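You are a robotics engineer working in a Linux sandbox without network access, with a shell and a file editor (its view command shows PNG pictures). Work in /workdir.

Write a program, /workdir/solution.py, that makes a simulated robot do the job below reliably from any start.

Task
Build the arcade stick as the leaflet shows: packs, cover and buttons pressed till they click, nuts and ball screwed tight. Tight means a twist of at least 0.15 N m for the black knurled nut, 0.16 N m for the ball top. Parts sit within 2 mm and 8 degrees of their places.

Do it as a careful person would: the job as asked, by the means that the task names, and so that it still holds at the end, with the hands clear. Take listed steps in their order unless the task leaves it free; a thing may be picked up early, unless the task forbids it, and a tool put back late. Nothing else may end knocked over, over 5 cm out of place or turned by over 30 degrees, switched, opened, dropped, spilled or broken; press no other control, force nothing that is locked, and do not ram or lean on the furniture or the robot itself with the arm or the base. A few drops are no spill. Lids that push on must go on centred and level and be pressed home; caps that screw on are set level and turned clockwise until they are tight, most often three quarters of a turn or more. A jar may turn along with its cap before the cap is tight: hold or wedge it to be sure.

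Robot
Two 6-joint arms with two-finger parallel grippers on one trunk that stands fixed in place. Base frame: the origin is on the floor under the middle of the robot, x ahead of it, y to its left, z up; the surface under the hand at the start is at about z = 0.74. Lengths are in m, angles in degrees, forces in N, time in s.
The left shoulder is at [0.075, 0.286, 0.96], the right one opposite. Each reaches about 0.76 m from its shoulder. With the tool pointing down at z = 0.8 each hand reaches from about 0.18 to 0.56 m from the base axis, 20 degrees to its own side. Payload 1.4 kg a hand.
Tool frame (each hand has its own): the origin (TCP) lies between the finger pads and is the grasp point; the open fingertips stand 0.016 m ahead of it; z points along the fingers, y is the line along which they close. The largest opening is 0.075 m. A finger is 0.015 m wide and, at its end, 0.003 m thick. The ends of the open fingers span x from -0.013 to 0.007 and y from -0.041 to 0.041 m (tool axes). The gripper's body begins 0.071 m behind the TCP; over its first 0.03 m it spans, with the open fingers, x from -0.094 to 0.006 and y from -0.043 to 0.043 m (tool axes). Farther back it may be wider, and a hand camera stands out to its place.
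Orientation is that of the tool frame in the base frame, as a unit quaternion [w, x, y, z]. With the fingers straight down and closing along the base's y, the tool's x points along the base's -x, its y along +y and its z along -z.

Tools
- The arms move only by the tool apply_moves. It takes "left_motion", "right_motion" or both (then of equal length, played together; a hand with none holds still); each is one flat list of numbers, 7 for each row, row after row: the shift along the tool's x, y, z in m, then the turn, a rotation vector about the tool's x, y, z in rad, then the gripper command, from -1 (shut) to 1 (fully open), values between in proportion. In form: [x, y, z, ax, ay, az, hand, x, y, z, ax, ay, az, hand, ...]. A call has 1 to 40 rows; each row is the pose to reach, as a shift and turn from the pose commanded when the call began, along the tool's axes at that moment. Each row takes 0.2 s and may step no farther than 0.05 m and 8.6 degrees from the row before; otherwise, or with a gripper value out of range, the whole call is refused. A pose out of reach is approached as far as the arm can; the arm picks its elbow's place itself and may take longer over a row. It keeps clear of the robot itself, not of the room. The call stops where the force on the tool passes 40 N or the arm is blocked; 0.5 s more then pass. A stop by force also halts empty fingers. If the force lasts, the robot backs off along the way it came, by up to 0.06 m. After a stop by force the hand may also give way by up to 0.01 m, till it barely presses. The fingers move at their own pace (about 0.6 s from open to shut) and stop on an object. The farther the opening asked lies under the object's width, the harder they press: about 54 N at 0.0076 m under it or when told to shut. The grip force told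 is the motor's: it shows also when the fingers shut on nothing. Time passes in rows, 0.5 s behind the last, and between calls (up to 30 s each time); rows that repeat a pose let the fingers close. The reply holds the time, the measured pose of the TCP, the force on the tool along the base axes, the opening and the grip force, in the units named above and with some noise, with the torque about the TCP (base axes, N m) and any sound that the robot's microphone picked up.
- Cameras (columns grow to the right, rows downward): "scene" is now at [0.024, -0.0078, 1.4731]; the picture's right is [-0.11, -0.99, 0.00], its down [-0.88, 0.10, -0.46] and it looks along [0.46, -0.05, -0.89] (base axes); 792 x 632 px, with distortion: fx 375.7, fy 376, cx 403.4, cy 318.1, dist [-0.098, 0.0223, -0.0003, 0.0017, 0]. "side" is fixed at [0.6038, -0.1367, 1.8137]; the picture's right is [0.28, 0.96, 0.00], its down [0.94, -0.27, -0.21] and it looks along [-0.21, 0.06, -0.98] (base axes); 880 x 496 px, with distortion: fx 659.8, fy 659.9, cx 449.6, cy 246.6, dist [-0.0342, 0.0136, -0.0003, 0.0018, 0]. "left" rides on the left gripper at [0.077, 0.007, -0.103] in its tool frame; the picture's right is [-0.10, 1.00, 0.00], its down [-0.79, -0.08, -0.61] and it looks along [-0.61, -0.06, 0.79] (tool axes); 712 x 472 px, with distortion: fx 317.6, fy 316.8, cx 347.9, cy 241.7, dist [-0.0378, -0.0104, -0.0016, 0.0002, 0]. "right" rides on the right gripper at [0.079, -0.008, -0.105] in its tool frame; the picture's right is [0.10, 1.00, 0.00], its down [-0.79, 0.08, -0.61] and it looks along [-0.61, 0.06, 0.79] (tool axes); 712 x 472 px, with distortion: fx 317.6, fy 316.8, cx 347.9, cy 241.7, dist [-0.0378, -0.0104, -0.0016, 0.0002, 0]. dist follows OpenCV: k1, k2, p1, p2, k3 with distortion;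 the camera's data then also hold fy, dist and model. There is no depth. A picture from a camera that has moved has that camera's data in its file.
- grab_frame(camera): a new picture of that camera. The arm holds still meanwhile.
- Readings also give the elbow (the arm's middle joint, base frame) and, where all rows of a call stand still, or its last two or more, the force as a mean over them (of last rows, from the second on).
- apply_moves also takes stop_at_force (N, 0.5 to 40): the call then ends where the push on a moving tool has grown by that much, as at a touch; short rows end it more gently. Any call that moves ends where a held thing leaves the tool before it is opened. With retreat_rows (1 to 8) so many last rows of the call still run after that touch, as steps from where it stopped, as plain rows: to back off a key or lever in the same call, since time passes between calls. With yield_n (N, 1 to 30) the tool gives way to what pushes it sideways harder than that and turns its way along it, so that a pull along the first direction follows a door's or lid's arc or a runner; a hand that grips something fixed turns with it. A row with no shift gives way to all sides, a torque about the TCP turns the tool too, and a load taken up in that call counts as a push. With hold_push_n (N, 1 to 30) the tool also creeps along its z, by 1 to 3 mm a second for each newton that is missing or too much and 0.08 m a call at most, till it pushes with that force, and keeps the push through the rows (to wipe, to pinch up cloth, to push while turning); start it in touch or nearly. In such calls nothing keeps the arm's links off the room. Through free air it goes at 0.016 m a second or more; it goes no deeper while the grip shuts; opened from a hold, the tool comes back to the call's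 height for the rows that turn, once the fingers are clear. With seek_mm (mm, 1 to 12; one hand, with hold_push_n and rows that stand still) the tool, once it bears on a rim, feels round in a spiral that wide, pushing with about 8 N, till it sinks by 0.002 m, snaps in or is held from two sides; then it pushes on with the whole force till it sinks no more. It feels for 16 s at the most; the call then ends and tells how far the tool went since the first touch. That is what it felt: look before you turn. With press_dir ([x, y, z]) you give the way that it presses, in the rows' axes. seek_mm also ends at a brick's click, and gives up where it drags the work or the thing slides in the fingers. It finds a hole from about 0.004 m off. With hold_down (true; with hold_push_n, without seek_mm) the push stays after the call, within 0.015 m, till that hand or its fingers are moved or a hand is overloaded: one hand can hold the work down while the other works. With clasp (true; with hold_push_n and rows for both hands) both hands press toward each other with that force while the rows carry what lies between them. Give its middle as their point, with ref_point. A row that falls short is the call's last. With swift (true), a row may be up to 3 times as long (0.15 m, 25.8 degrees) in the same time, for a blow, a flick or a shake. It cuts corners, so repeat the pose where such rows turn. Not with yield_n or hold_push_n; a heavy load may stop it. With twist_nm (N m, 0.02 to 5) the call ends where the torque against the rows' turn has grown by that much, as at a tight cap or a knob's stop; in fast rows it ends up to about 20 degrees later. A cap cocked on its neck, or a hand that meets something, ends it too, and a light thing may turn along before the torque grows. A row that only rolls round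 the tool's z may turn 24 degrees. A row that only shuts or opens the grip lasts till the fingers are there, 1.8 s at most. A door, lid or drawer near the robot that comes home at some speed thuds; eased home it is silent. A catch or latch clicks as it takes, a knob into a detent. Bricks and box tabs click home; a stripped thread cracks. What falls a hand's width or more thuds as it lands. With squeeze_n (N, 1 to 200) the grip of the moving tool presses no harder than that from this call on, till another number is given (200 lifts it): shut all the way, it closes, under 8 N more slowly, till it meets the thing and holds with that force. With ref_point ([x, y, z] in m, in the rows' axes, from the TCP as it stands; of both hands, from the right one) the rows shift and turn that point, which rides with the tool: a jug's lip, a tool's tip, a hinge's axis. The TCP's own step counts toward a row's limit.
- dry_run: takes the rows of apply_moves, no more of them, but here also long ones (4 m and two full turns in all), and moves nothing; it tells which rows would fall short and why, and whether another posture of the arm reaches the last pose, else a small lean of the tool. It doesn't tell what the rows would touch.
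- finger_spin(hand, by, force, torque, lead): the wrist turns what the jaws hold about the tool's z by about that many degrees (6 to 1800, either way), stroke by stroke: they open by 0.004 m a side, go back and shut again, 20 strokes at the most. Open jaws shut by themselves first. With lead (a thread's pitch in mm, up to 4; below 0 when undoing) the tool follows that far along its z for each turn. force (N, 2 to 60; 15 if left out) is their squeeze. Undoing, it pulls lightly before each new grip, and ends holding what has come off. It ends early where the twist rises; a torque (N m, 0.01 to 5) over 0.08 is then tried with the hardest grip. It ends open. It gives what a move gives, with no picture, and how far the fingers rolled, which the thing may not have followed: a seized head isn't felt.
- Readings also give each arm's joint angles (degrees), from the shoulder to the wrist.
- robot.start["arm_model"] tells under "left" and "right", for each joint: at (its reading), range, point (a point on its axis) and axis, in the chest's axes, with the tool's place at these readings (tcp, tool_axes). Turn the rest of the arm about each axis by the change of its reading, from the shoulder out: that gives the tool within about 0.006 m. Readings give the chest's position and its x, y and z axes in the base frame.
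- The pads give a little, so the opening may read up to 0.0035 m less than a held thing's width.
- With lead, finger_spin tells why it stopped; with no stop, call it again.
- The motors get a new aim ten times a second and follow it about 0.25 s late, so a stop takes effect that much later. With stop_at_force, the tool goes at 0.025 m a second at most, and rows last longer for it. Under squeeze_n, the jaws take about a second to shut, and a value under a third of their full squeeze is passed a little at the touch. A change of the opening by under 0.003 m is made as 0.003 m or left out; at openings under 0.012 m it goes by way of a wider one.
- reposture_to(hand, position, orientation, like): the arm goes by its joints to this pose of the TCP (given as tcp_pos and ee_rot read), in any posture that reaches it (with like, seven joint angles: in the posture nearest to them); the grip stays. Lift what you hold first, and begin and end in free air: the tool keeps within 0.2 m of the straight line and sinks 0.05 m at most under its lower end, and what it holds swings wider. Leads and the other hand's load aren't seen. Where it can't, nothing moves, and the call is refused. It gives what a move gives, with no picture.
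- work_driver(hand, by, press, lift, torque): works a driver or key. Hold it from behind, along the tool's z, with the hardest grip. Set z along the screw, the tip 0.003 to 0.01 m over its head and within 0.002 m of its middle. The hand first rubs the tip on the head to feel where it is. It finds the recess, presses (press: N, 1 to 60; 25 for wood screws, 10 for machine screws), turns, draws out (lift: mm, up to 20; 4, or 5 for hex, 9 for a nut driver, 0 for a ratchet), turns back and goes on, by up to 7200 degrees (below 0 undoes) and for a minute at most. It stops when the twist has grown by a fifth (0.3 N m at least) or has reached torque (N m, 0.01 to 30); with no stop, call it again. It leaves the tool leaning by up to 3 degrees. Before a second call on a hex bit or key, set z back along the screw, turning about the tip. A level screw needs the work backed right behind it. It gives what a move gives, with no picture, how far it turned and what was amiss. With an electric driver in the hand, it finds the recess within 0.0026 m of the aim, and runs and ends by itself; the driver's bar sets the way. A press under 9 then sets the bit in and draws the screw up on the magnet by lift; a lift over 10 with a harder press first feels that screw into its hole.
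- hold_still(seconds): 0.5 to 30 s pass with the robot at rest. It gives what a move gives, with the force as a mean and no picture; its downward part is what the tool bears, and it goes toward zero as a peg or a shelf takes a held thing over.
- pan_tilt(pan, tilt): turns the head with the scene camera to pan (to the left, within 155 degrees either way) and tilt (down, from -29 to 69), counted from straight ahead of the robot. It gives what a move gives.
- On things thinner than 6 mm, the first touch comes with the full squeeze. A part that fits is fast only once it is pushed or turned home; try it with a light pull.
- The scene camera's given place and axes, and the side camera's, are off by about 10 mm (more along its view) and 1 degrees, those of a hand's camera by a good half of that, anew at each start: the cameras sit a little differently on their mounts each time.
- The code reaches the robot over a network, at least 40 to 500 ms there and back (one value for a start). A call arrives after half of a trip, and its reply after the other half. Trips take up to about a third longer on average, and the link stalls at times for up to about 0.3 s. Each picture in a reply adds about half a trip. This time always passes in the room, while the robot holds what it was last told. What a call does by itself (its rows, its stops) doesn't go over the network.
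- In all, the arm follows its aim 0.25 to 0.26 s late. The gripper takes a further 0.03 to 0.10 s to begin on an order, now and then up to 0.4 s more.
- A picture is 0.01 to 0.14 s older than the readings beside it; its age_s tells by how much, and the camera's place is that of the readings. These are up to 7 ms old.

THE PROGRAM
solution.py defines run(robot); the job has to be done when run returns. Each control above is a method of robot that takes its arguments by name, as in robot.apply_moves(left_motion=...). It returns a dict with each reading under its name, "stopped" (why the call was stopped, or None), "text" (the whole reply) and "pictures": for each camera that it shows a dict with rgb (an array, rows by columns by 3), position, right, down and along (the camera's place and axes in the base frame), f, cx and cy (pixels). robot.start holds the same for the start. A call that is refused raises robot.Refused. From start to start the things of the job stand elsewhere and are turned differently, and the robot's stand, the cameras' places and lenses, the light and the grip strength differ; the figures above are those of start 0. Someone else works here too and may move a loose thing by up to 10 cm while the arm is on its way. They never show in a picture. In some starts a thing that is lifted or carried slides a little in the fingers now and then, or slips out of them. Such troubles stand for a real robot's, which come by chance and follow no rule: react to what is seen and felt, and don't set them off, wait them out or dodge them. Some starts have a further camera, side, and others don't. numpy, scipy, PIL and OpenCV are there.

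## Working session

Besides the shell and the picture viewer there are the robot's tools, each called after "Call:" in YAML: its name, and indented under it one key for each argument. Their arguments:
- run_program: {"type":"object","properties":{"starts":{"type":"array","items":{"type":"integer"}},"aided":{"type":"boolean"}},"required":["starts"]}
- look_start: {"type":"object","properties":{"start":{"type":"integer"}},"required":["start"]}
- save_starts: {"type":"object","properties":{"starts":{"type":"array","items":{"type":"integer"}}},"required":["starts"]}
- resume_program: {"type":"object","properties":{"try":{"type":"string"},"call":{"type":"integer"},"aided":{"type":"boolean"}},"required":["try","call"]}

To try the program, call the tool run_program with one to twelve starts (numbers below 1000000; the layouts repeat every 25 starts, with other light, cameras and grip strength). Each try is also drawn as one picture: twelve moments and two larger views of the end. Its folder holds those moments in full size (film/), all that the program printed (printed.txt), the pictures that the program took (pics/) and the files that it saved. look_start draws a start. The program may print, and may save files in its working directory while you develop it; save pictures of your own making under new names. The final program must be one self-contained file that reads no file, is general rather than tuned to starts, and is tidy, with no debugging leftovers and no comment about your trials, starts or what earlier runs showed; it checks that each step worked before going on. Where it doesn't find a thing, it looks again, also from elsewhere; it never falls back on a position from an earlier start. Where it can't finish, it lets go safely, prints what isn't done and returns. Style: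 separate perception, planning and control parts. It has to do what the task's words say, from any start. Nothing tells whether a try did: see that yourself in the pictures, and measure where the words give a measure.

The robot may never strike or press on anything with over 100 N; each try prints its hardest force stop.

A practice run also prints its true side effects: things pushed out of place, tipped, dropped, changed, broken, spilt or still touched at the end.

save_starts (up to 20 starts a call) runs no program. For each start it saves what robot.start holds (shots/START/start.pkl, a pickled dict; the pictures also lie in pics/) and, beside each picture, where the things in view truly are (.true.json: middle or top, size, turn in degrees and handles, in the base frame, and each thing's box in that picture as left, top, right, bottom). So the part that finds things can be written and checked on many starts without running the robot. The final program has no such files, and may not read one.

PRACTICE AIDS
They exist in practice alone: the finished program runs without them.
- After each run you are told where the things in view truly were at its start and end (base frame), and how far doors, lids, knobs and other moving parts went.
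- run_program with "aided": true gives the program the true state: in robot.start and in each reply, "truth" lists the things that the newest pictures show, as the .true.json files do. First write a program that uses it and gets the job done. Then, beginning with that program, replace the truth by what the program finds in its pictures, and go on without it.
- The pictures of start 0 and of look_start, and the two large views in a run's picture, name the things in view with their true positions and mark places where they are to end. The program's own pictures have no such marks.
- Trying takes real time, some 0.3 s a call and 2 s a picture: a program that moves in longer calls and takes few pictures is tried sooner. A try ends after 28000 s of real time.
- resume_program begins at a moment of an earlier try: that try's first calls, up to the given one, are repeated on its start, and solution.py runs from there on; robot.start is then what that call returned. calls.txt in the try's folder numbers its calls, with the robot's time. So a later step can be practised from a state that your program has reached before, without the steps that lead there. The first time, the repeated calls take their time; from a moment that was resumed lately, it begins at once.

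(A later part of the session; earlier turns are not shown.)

View /workdir/v/a.png

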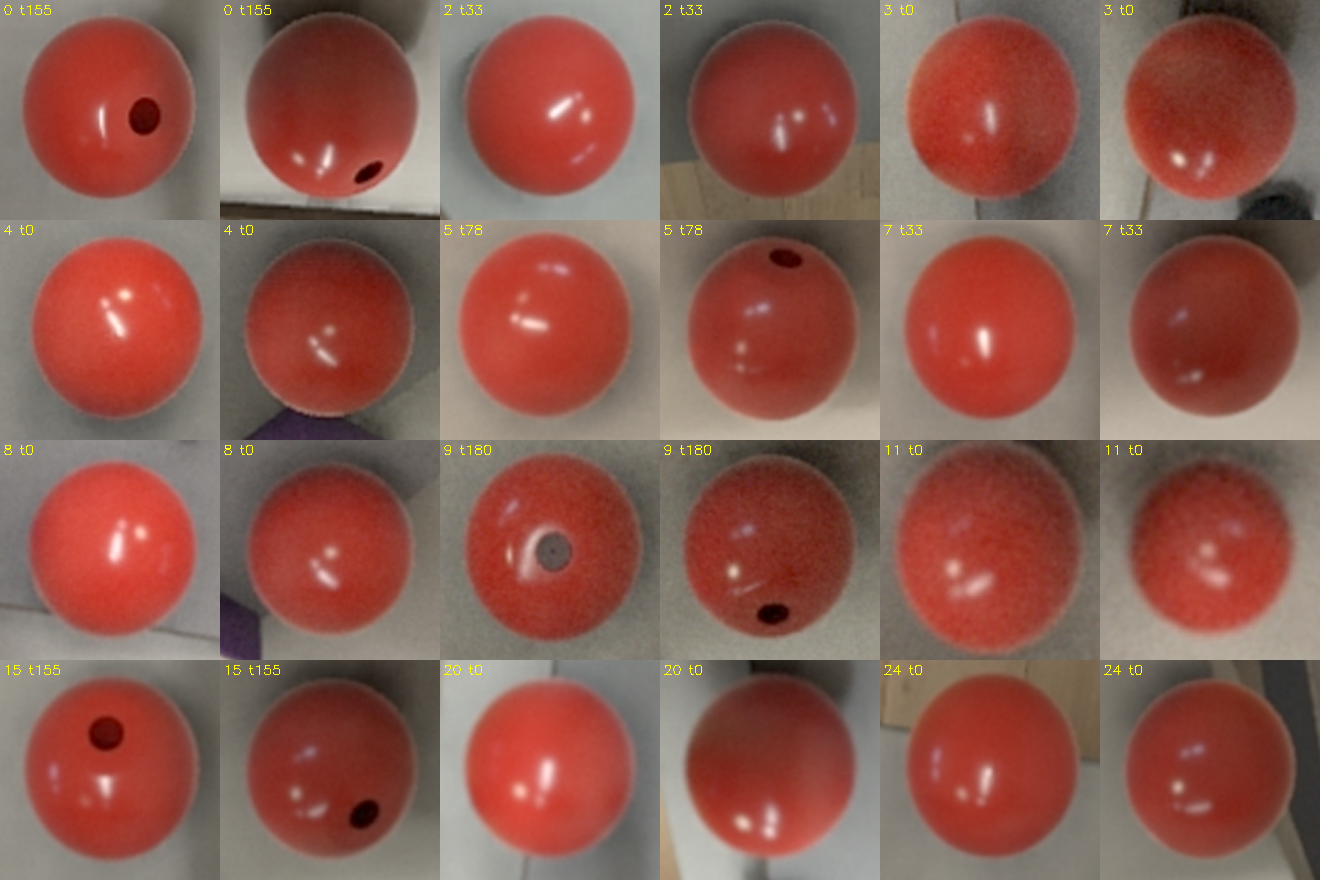

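```bash
cd /workdir && grep -h TRIAL runs/010_*/say.txt | grep -E "shake|circle" | cut -d' ' -f4- | cut -c1-130 | awk 'NR%2==0' | head -50; grep -h -E "on thread|first stroke|stroke|tighten|>>" runs/010_start176/say.txt runs/010_start251/say.txt | cut -c1-210
```

```text
pack circle 5.9s read [ 0.34 -0.58 -2.38] cam [ 0.01  0.62 -1.99] true z -2 tilt 1 [1.6, 0.8, 1.9]
pack circle2 5.9s read [-0.14 -1.46 -2.61] cam [ 0.09  0.41 -1.78] true z -2 tilt 1 [0.9, 0.0, 2.6]
pack shake2 5.2s read [ 0.53  0.32 -2.04] cam [ 0.09  0.12 -1.6 ] true z -2 tilt 1 [1.5, 0.3, 2.9]
pack circle 6.0s read [-0.55 -2.09 -2.23] cam [ 0.07 -0.4  -1.54] true z -3 tilt 1 [2.8, -1.3, 3.5]
pack circle2 6.0s read [ 3.28 -3.12  0.16] cam [ 4.03 -1.39  0.77] true z 0 tilt 1 [2.5, 0.4, 1.8]
pack shake2 5.2s read [ 0.41  1.49 -2.13] cam [-0.14  0.46 -1.75] true z -2 tilt 0 [-1.0, 0.0, 4.0]
cover circle 6.8s read [ 2.56  0.72 -4.09] cam [ 1.7   1.52 -4.6 ] true z -4 tilt 0 [1.3, -0.9, 0.2]
cover circle 6.8s read [ 1.53  0.03 -4.38] cam [ 1.45  0.5  -4.15] true z -3 tilt 0 [0.4, -0.1, -0.2]
cover circle 6.7s read [ 1.36  0.09 -3.58] cam [ 1.43  0.35 -3.48] true z -2 tilt 0 [-0.3, 0.8, -1.1]
cover circle 6.8s read [ 0.07 -0.49 -4.98] cam [-0.13  0.   -4.87] true z -4 tilt 0 [1.2, 0.1, -0.2]
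cover circle2 6.1s read [-0.46 -1.09 -3.27] cam [-0.28  0.38 -3.28] true z -6 tilt 1 [1.5, -0.7, 0.2]
cover shake 5.2s read [ 2.11 -1.39 -5.88] cam [ 2.44 -0.56 -5.91] true z -6 tilt 0 [3.4, -1.2, 4.1]
cover shake2 5.2s read [ 0.11 -0.3  -6.85] cam [-0.19  0.47 -6.92] true z -7 tilt 0 [3.6, -2.0, 1.4]
cover circle2 6.1s read [ 0.82 -2.45 -6.12] cam [ 0.78 -1.84 -6.05] true z -6 tilt 0 [2.3, -1.3, 0.6]
cover shake 5.4s read [-1.2  -0.47 -6.47] cam [-0.11  0.86 -6.75] true z -6 tilt 0 [-3.5, 2.1, -0.8]
pack shake 5.2s read [-0.46 -1.92 -2.27] cam [-0.13 -0.62 -1.61] true z -1 tilt 0 [-1.7, 0.4, 0.2]
pack shake 5.1s read [ 0.39 -1.47 -2.48] cam [ 0.   -0.54 -2.24] true z -2 tilt 0 [1.9, -0.2, 2.4]
pack shake 5.0s read [-0.   -0.68 -2.24] cam [ 0.02 -0.51 -1.83] true z -1 tilt 0 [0.6, 0.7, 1.1]
washer circle 6.0s read [ 0.11 -1.86 -5.14] cam [ 0.62  0.17 -5.25] true z -5 tilt 2 [2.7, -1.1, 0.2]
washer shake 5.2s read [ 0.66 -0.46 -4.78] cam [ 1.03 -0.84 -4.55] true z -5 tilt 2 [1.5, -0.4, 1.8]
washer circle2 5.9s read [-0.8  -0.54 -7.83] cam [-0.32  0.83 -8.04] true z -8 tilt 2 [2.3, -0.2, 0.0]
washer shake 5.3s read [ 0.52 -2.21 -6.39] cam [ 1.09 -1.82 -6.55] true z -6 tilt 2 [0.5, -0.3, 0.3]
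washer circle2 6.1s read [-1.32 -1.11 -9.15] cam [-1.02  0.46 -9.21] true z -9 tilt 3 [0.0, 0.1, -0.1]
washer circle 6.1s read [ 0.13 -1.56 -5.69] cam [ 0.39 -0.09 -5.63] true z -5 tilt 2 [1.8, 0.1, 0.4]
washer shake 5.2s read [ 1.39 -0.77 -4.51] cam [ 1.85 -0.33 -4.03] true z -4 tilt 1 [-1.3, -0.2, 0.1]
encoder shake2 5.1s read [ 0.77 -0.27 -2.48] cam [ 0.05  0.03 -1.87] true z -2 tilt 0 [-1.5, 0.2, 1.5]
encoder circle 5.9s read [ 0.29 -0.37 -0.98] cam [ 0.02 -0.18 -0.73] true z -1 tilt 0 [2.7, -0.6, 1.4]
encoder circle2 5.9s read [-0.07 -1.29 -1.36] cam [ 0.1 -0.  -1. ] true z -1 tilt 0 [0.1, -0.1, 1.7]
encoder shake2 5.2s read [ 0.64  0.17 -1.8 ] cam [ 0.21 -0.09 -1.36] true z -1 tilt 1 [-0.2, 0.4, 2.2]
encoder circle 6.0s read [ 0.43 -0.9  -1.91] cam [ 0.24 -0.14 -1.59] true z -2 tilt 1 [3.0, -1.1, 3.0]
encoder shake 6.0s read [ 0.14 -2.13 -1.4 ] cam [ 0.03 -0.2  -1.38] true z -1 tilt 0 [2.4, -1.4, 1.3]
encoder shake 6.0s read [ 0.28 -1.1  -1.54] cam [ 0.22  0.07 -0.71] true z -1 tilt 1 [1.3, -0.5, 1.7]
46 75s on thread [ 1.12 -0.91  4.8   0.1  -0.36 -0.41] [2.2, 0.1, 3.7]
48 79s first stroke -130.0 [  -0.45    0.31    4.1    -0.07   -0.06 -129.75]
52 92s stroke 0 12.1s turned 220 total 350 grip err [ 0.93 -0.66  1.4 ] 0.0209 end [0.85 1.21 0.38] [-0.03, 0.08, 0.07] [2.4, -0.9, 0.2]
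57 104s stroke 1 12.5s turned 220 total 570 grip err [ 0.7  -1.41  0.46] 0.0209 end [-0.5  -0.86 -0.48] [-0.08, -0.07, 0.07] [-0.5, 1.1, 1.4]
61 115s stroke 2 10.7s turned 220 total 789 grip err [-0.16 -1.67  0.17] 0.0214 end [0.51 0.66 0.1 ] [-0.02, -0.08, 0.07] [1.1, -0.4, 0.1]
65 126s stroke 3 11.5s turned 220 total 1009 grip err [ 0.6  -1.59  0.43] 0.0212 end [ 0.05 -0.6  -0.13] [-0.09, -0.06, 0.07] [2.5, -1.0, -0.3]
70 139s stroke 4 12.6s turned 220 total 1229 grip err [ 0.74 -0.43  0.93] 0.0209 end [0.71 0.97 0.06] [0.06, 0.17, 0.04] [4.0, -0.2, 0.2]
74 150s stroke 5 11.6s turned 220 total 1449 grip err [ 0.72 -0.04  0.47] 0.0214 end [0.42 0.97 0.4 ] [0.03, 0.1, 0.07] [4.5, -0.4, -0.1]
78 162s stroke 6 11.1s turned 220 total 1669 grip err [ 0.93 -0.23  0.91] 0.0214 end [1.01 1.36 0.71] [-0.04, 0.0, 0.04] [2.1, -0.1, -0.6]
83 174s stroke 7 12.0s turned 220 total 1888 grip err [0.66 0.15 1.09] 0.0214 end [0.04 0.2  0.52] [-0.04, 0.02, 0.06] [0.4, -0.7, 2.4]
87 185s stroke 8 11.3s turned 220 total 2108 grip err [ 0.89 -0.51  0.72] 0.0207 end [-0.34 -0.65 -0.04] [-0.12, -0.04, 0.03] [2.0, -0.6, -0.2]
91 194s    >> apply_moves stopped in row 6 (left hand): the torque grew by the amount asked; the commanded pose is now the measured one 
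91 194s stroke 9 9.2s turned 84 total 2192 grip err [0.59 0.38 0.22] 0.0212 end [-1.14 -1.49 -0.45] [0.05, 0.03, -0.04] [1.4, 0.8, 0.4]
101 215s stroke 10 12.0s turned 220 total 2412 grip err [-0.37 -0.63  0.7 ] 0.0212 end [-1.95 -1.17  0.32] [0.01, 0.05, 0.05] [1.5, -1.7, 0.5]
105 223s    >> apply_moves stopped in row 2 (left hand): the torque grew by the amount asked; the commanded pose is now the measured one 
105 223s stroke 11 7.8s turned 4 total 2416 grip err [ 1.27 -0.79  0.61] 0.0207 end [-1.27 -2.72 -0.45] [0.06, 0.0, -0.08] [2.0, -1.1, 0.7]
115 240s    >> apply_moves stopped in row 3 (left hand): the torque grew by the amount asked; the commanded pose is now the measured one 
115 240s stroke 12 7.7s turned 11 total 2427 grip err [ 0.31 -0.05  1.19] 0.0209 end [-1.14 -1.8  -0.08] [0.04, 0.06, -0.06] [1.8, -0.5, 1.3]
125 260s tighten 10 None dq [  0.6    4.54  -7.01   2.96   0.22 -29.38] lag [-0.38 -0.48  0.37 -0.24 -0.42  0.56] [-0.03, -0.02, 0.06] [-2.4, 0.8, -0.4] 9.1
131 266s    >> apply_moves stopped in row 3 (left hand): the torque grew by the amount asked; the commanded pose is now the measured one 
131 266s tighten 200 0.2 dq [ 0.21  1.07 -1.53  1.28  0.02 -2.79] lag [-0.92 -4.13  6.19 -2.34 -0.49 26.56] [-0.04, -0.28, -0.05] [0.1, 0.0, 0.9] 50.9
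141 281s    >> apply_moves stopped in row 8 (left hand): the torque grew by the amount asked; the commanded pose is now the measured one 
141 281s tighten 200 0.35 dq [  0.4    3.36  -5.2    2.49   0.12 -19.74] lag [-0.66 -1.74  2.19 -0.63 -0.39  9.94] [-0.26, -0.34, 0.0] [0.4, 0.1, 0.7] 50.9
151 296s tighten 200 0.5 dq [  0.71   4.68  -7.15   3.36   0.12 -27.64] lag [-0.41 -0.59  0.51 -0.14 -0.14  1.92] [-0.19, -0.2, 0.27] [-2.2, -0.4, -0.5] 50.7
157 304s tighten 200 None dq [  0.61   4.68  -7.25   3.46   0.16 -27.87] lag [-0.37 -0.39  0.31 -0.   -0.17  1.73] [0.05, 0.01, 0.14] [-2.8, 1.3, -1.1] 51.2
46 73s on thread [-0.45 -1.64  8.22 -0.04 -0.   -0.6 ] [1.3, -0.6, 5.7]
48 76s first stroke -55.0 [ -0.67   1.41   8.13   0.27   0.03 -54.7 ]
52 86s stroke 0 10.6s turned 220 total 275 grip err [ 0.48 -1.18  1.71] 0.0337 end [0.76 2.21 1.43] [0.0, 0.1, 0.06] [3.5, -0.8, 0.6]
57 98s stroke 1 11.8s turned 220 total 495 grip err [ 0.66 -1.56  0.59] 0.0337 end [-0.61  0.71  0.32] [0.04, 0.11, -0.01] [0.7, -0.5, -0.8]
61 109s stroke 2 11.4s turned 220 total 715 grip err [-0.53 -1.26  0.98] 0.033 end [0.02 1.11 0.65] [-0.05, 0.03, 0.09] [0.1, -0.2, 0.1]
65 121s stroke 3 11.4s turned 220 total 934 grip err [ 1.06 -0.9   1.23] 0.0337 end [0.23 1.49 0.75] [-0.02, 0.07, 0.06] [2.1, 0.3, 0.9]
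70 132s stroke 4 11.6s turned 220 total 1154 grip err [ 0.66 -1.58  0.39] 0.0337 end [-0.35 -0.48  0.31] [-0.01, 0.1, 0.09] [0.2, 0.1, -0.1]
74 143s stroke 5 10.6s turned 220 total 1374 grip err [ 0.79 -1.61  0.42] 0.033 end [ 0.54  0.68 -0.14] [0.02, 0.18, 0.1] [2.2, -1.6, 1.3]
78 153s stroke 6 10.2s turned 220 total 1594 grip err [ 0.69 -0.74  0.58] 0.0337 end [-0.07 -0.    0.57] [-0.04, -0.01, 0.07] [0.1, 0.0, -1.8]
83 164s stroke 7 11.2s turned 220 total 1814 grip err [ 0.54 -1.95  0.68] 0.0337 end [0.53 1.5  0.24] [-0.02, 0.1, 0.08] [2.4, -0.2, 0.1]
87 175s stroke 8 10.6s turned 220 total 2034 grip err [ 0.92 -1.47  0.49] 0.033 end [0.55 1.2  0.55] [0.02, 0.06, 0.05] [3.1, -1.5, -0.1]
91 184s    >> apply_moves stopped in row 8 (left hand): the torque grew by the amount asked; the commanded pose is now the measured one 
91 184s stroke 9 9.6s turned 115 total 2148 grip err [ 1.25 -1.57  1.14] 0.0334 end [-4.39  0.13  0.66] [0.04, 0.06, -0.16] [-1.8, 1.1, 1.1]
101 199s    >> apply_moves stopped in row 2 (left hand): the torque grew by the amount asked; the commanded pose is now the measured one 
101 199s stroke 10 7.4s turned 6 total 2155 grip err [ 0.48 -0.49 -0.12] 0.033 end [-1.02 -2.91 -0.67] [0.0, 0.08, -0.16] [1.4, 0.0, 0.4]
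111 217s tighten 15 None dq [  0.44   4.99  -6.73   2.68   0.18 -27.3 ] lag [-0.69 -0.56  0.35 -0.2   0.09  2.56] [0.03, 0.04, 0.35] [0.4, 0.4, 1.9] 14.3
117 223s    >> apply_moves stopped in row 3 (left hand): the torque grew by the amount asked; the commanded pose is now the measured one 
117 223s tighten 200 0.2 dq [ 0.21  0.68 -0.91  0.89 -0.    0.48] lag [-0.98 -5.16  6.27 -1.77 -0.06 30.13] [0.01, -0.08, 0.05] [0.7, -0.4, 1.8] 50.7
127 234s    >> apply_moves stopped in row 3 (left hand): the torque grew by the amount asked; the commanded pose is now the measured one 
127 234s tighten 200 0.35 dq [-0.08  0.66 -0.82  0.8  -0.3  -0.09] lag [-1.03 -5.11  6.35 -2.13 -0.19 29.77] [0.07, -0.12, 0.06] [1.0, 0.5, 0.9] 50.6
137 245s    >> apply_moves stopped in row 3 (left hand): the torque grew by the amount asked; the commanded pose is now the measured one 
137 245s tighten 200 0.5 dq [-0.15  0.7  -1.05  1.15 -0.4   0.16] lag [-1.18 -5.04  6.05 -1.63 -0.39 30.08] [0.09, -0.14, 0.04] [2.7, 0.0, 1.2] 50.9
147 258s tighten 200 None dq [  0.04   4.86  -6.44   3.24  -0.22 -22.01] lag [-1.01 -0.99  0.85  0.23 -0.53  7.77] [-0.06, -0.05, 1.31] [-3.1, 0.4, -0.3] 48.4
```

```bash
cd /workdir && for s in 126 151 26 51; do echo == $s; grep -h -E "press|released|lowered|truth|>>" runs/010_start$s/say.txt | tail -14 | cut -c1-260; done; grep -h -E "press|released|lowered" runs/009*/say.txt | cut -c1-150 | tail -40
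```

```text
== 126
83 155s lowered [ 0.32  0.13 -0.2  -0.24 -0.33 -0.08]
86 158s   truth [([0.463, 0.187, 0.806], 90.0, 0)]
89 167s press 7 [-1.24  2.75 -1.04  0.34 -0.07  0.11] [-1.2, 0.1, 4.1]
90 168s press 12 [-1.74  1.9  -2.53  0.42 -0.02 -0.05] [-0.1, 0.8, 9.3]
91 169s press 17 [-1.66  1.81 -3.84  0.52 -0.04 -0.11] [2.2, -0.3, 14.9]
92 171s press 22 [-2.15  2.68 -4.91  0.6   0.05 -0.03] [0.6, -0.3, 20.3]
93 172s    >> apply_moves None heard: snap
93 172s press 27 [-4.38  2.68 -7.31  0.79  0.48 -0.14] [0.8, 1.1, 24.2]
94 174s released [-0.94  0.82 -1.04 -0.12 -0.24 -0.08]
96 175s   truth [([0.463, 0.187, 0.805], 90.0, 0)]
== 151
39 75s    >> apply_moves None the left tool went since the first touch: [-0.0001, -0.0001, -0.0005]
60 123s    >> apply_moves None the left tool went since the first touch: [0.0, -0.0003, 0.0001]
81 171s    >> apply_moves None the left tool went since the first touch: [-0.0009, 0.0003, 0.0001]
94 189s lowered [ 0.67  2.17  0.09  0.03 -0.19  0.14]
97 192s   truth [([0.464, 0.187, 0.806], -90.0, 0)]
100 198s press 7 [ 0.21 -0.04 -1.07 -0.43 -0.05  0.09] [-2.3, 2.5, 6.5]
101 199s press 12 [ 0.21 -1.01 -2.48 -0.61 -0.07  0.11] [-0.1, 0.1, 10.6]
102 200s press 17 [-0.56 -2.58 -3.58 -0.7  -0.02  0.06] [0.3, 1.3, 14.6]
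103 201s press 22 [-0.38 -2.08 -5.26 -0.83  0.02  0.14] [1.4, -0.3, 19.8]
104 202s    >> apply_moves None heard: snap
104 202s press 27 [-2.15 -1.61 -7.31 -0.79  0.35  0.16] [0.5, 0.4, 25.9]
105 203s released [ 0.66  0.46 -1.12 -0.25 -0.35  0.27]
107 205s   truth [([0.463, 0.187, 0.805], -90.0, 0)]
== 26
110 160s lowered [ 0.46 -0.38  5.86 -0.12 -0.26  0.19]
113 162s   truth [([0.463, 0.213, 0.806], -90.0, 1)]
116 168s press 7 [-0.66 -0.71  3.58 -0.24 -0.39 -0.01] [0.5, 0.1, 6.6]
117 169s press 12 [-2.13 -0.41  1.45 -0.33  0.02  0.03] [0.7, -1.0, 8.1]
118 170s press 17 [-3.22 -0.7  -0.52 -0.4   0.27  0.07] [-0.1, -0.1, 14.4]
119 171s    >> apply_moves None heard: snap
119 171s press 22 [-1.71 -1.48 -4.08 -0.67 -0.13  0.02] [1.3, 0.4, 18.8]
120 172s released [-1.07 -0.4  -0.43 -0.15 -0.29 -0.01]
122 173s   truth [([0.463, 0.213, 0.799], -90.0, 0)]
== 51
86 135s lowered [ 0.5   0.44  5.98  0.29 -0.03  0.08]
89 138s   truth [([0.463, 0.158, 0.807], -90.0, 2)]
92 144s press 7 [ 3.17 -0.87  3.4  -0.3  -0.93  0.08] [0.3, 0.0, 6.1]
93 145s press 12 [ 3.01 -2.13  2.   -0.37 -0.9  -0.02] [1.0, 0.0, 9.3]
94 146s press 17 [ 3.48 -0.66  0.92 -0.42 -0.81  0.09] [1.9, -1.9, 14.6]
95 147s press 22 [ 3.4  -0.65 -0.84 -0.32 -0.57  0.09] [-1.3, 1.7, 19.6]
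96 148s press 27 [ 2.82 -1.91 -2.22 -0.4  -0.37  0.01] [0.8, 0.3, 23.6]
97 149s press 31 [ 0.68 -2.   -3.99 -0.33 -0.06 -0.12] [2.3, 0.2, 26.9]
98 150s released [ 3.88 -1.05  3.04  0.27 -0.97 -0.07]
100 151s   truth [([0.465, 0.158, 0.803], -90.0, 13)]
184 lowered [-0.44 -0.52  4.74  0.28  0.08 -0.08] [1.1, -0.4, 6.8]
204 lowered [-0.08  0.18  4.79  0.   -0.03  0.12] [0.6, 0.9, 5.4]
213 press 6 [ 0.5  -0.38  4.55  0.46 -0.62 -0.04] [0.7, 0.6, 7.0]
214 press 12 [ 0.41 -1.17  3.16  0.08 -0.48  0.06] [-0.4, -0.5, 10.9]
215 press 18 [ 0.18 -1.66  1.88 -0.06 -0.36  0.04] [1.2, -0.7, 16.1]
216 press 24 [-0.3  -1.74  0.21 -0.13 -0.22  0.07] [0.8, -0.5, 21.8]
217 press 30 [-1.88 -1.73 -2.03 -0.19  0.16  0.15] [-2.1, 0.9, 26.6]
218 press 35 [-4.04 -1.51 -6.91 -0.1   0.85  0.17] [-0.2, 0.0, 29.4]
219 released [ 0.04  0.37  5.25  0.23 -0.35  0.16]
256 lowered [-1.03 -0.96 -0.18  0.13  0.27 -0.18] [1.6, -0.6, 5.9]
294 lowered [-0.35  0.72  7.03  0.08 -0.16 -0.37] [-0.7, 1.1, 4.3]
318 lowered [-1.12  0.08  6.33  0.04  0.41  0.17] [-1.1, -1.8, 4.9]
346 lowered [-1.8   0.64 19.4   0.41 -0.12  0.13] [-1.8, -1.9, 18.4]
357 lowered [-0.99  1.44 17.93  1.28 -0.14  0.04] [-2.5, -2.5, 15.3]
379 lowered [-1.23 -0.59 12.91 -0.02  0.33 -0.06] [1.2, -0.3, 5.4]
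409 lowered [-1.47 -0.57  6.85  0.15  0.31 -0.24] [1.4, -1.4, 7.4]
449 lowered [0.11 1.12 8.7  0.26 0.08 0.24] [4.5, 2.4, 0.7]
458 press 6 [-3.49 -1.72 -4.78 -0.39  0.37 -0.08] [-4.0, -1.7, 5.5]
459 press 12 [-3.42 -2.29 -6.69 -0.63  0.46 -0.09] [-2.6, -0.3, 12.9]
460 press 18 [-4.77 -3.25 -7.99 -1.12  0.85  0.02] [-2.2, -1.3, 15.8]
461 press 24 [ -5.53  -4.35 -10.56  -1.54   1.23   0.08] [1.2, 0.0, 23.7]
462 press 30 [ -8.28  -6.15 -16.38  -1.9    1.51   0.09] [1.6, 0.2, 27.5]
463 press 35 [-5.47  0.55 -4.29  1.03  1.34  0.15] [-2.3, -1.3, 0.4]
464 released [-4.76 -0.56 -4.51 -0.48  0.38  0.3 ]
501 lowered [ 0.81  0.53  7.63 -0.02 -0.04 -0.31] [0.4, 1.3, 2.4]
510 press 6 [-0.1  -2.83 -5.41 -0.09  0.38 -0.33] [3.3, 1.0, 7.1]
511 press 12 [-0.88 -2.97 -6.65 -0.42  0.51 -0.19] [-1.1, 0.1, 15.5]
512 press 18 [-1.3  -3.28 -8.03 -0.49  0.47 -0.19] [1.2, 0.2, 17.7]
513 press 24 [-3.07 -3.05 -9.09 -0.77  0.74 -0.06] [-2.6, -1.1, 22.2]
514 press 30 [ -4.79  -5.85 -16.38  -1.68   1.83  -0.13] [-2.3, -0.9, 27.3]
515 press 35 [-1.92  0.69 -4.47  0.76  1.4  -0.1 ] [0.4, -0.5, 2.0]
516 released [-1.84  0.53 -4.89  0.27  1.1  -0.08]
554 lowered [ 0.73  0.14  8.88  0.15 -0.15 -0.23] [0.2, 1.1, 0.9]
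563 press 6 [-2.   -0.18 -4.99 -0.07 -0.02  0.13] [2.3, 1.5, 6.4]
564 press 12 [-1.89 -1.17 -6.92 -0.38  0.06  0.11] [-2.3, -1.7, 13.8]
565 press 18 [-1.77 -2.18 -7.62 -0.48  0.05  0.12] [0.6, 1.6, 17.2]
566 press 24 [-2.2  -2.58 -8.54 -0.64  0.15  0.13] [-2.2, -1.5, 21.8]
567 press 30 [ -5.25  -4.63 -15.57  -1.25   0.99   0.13] [-2.2, -1.3, 26.2]
568 press 35 [-3.22  2.57 -4.62  0.75  0.7   0.19] [0.2, -0.1, 0.7]
569 released [-1.54  0.25 -5.78  0.2   0.14  0.09]
```

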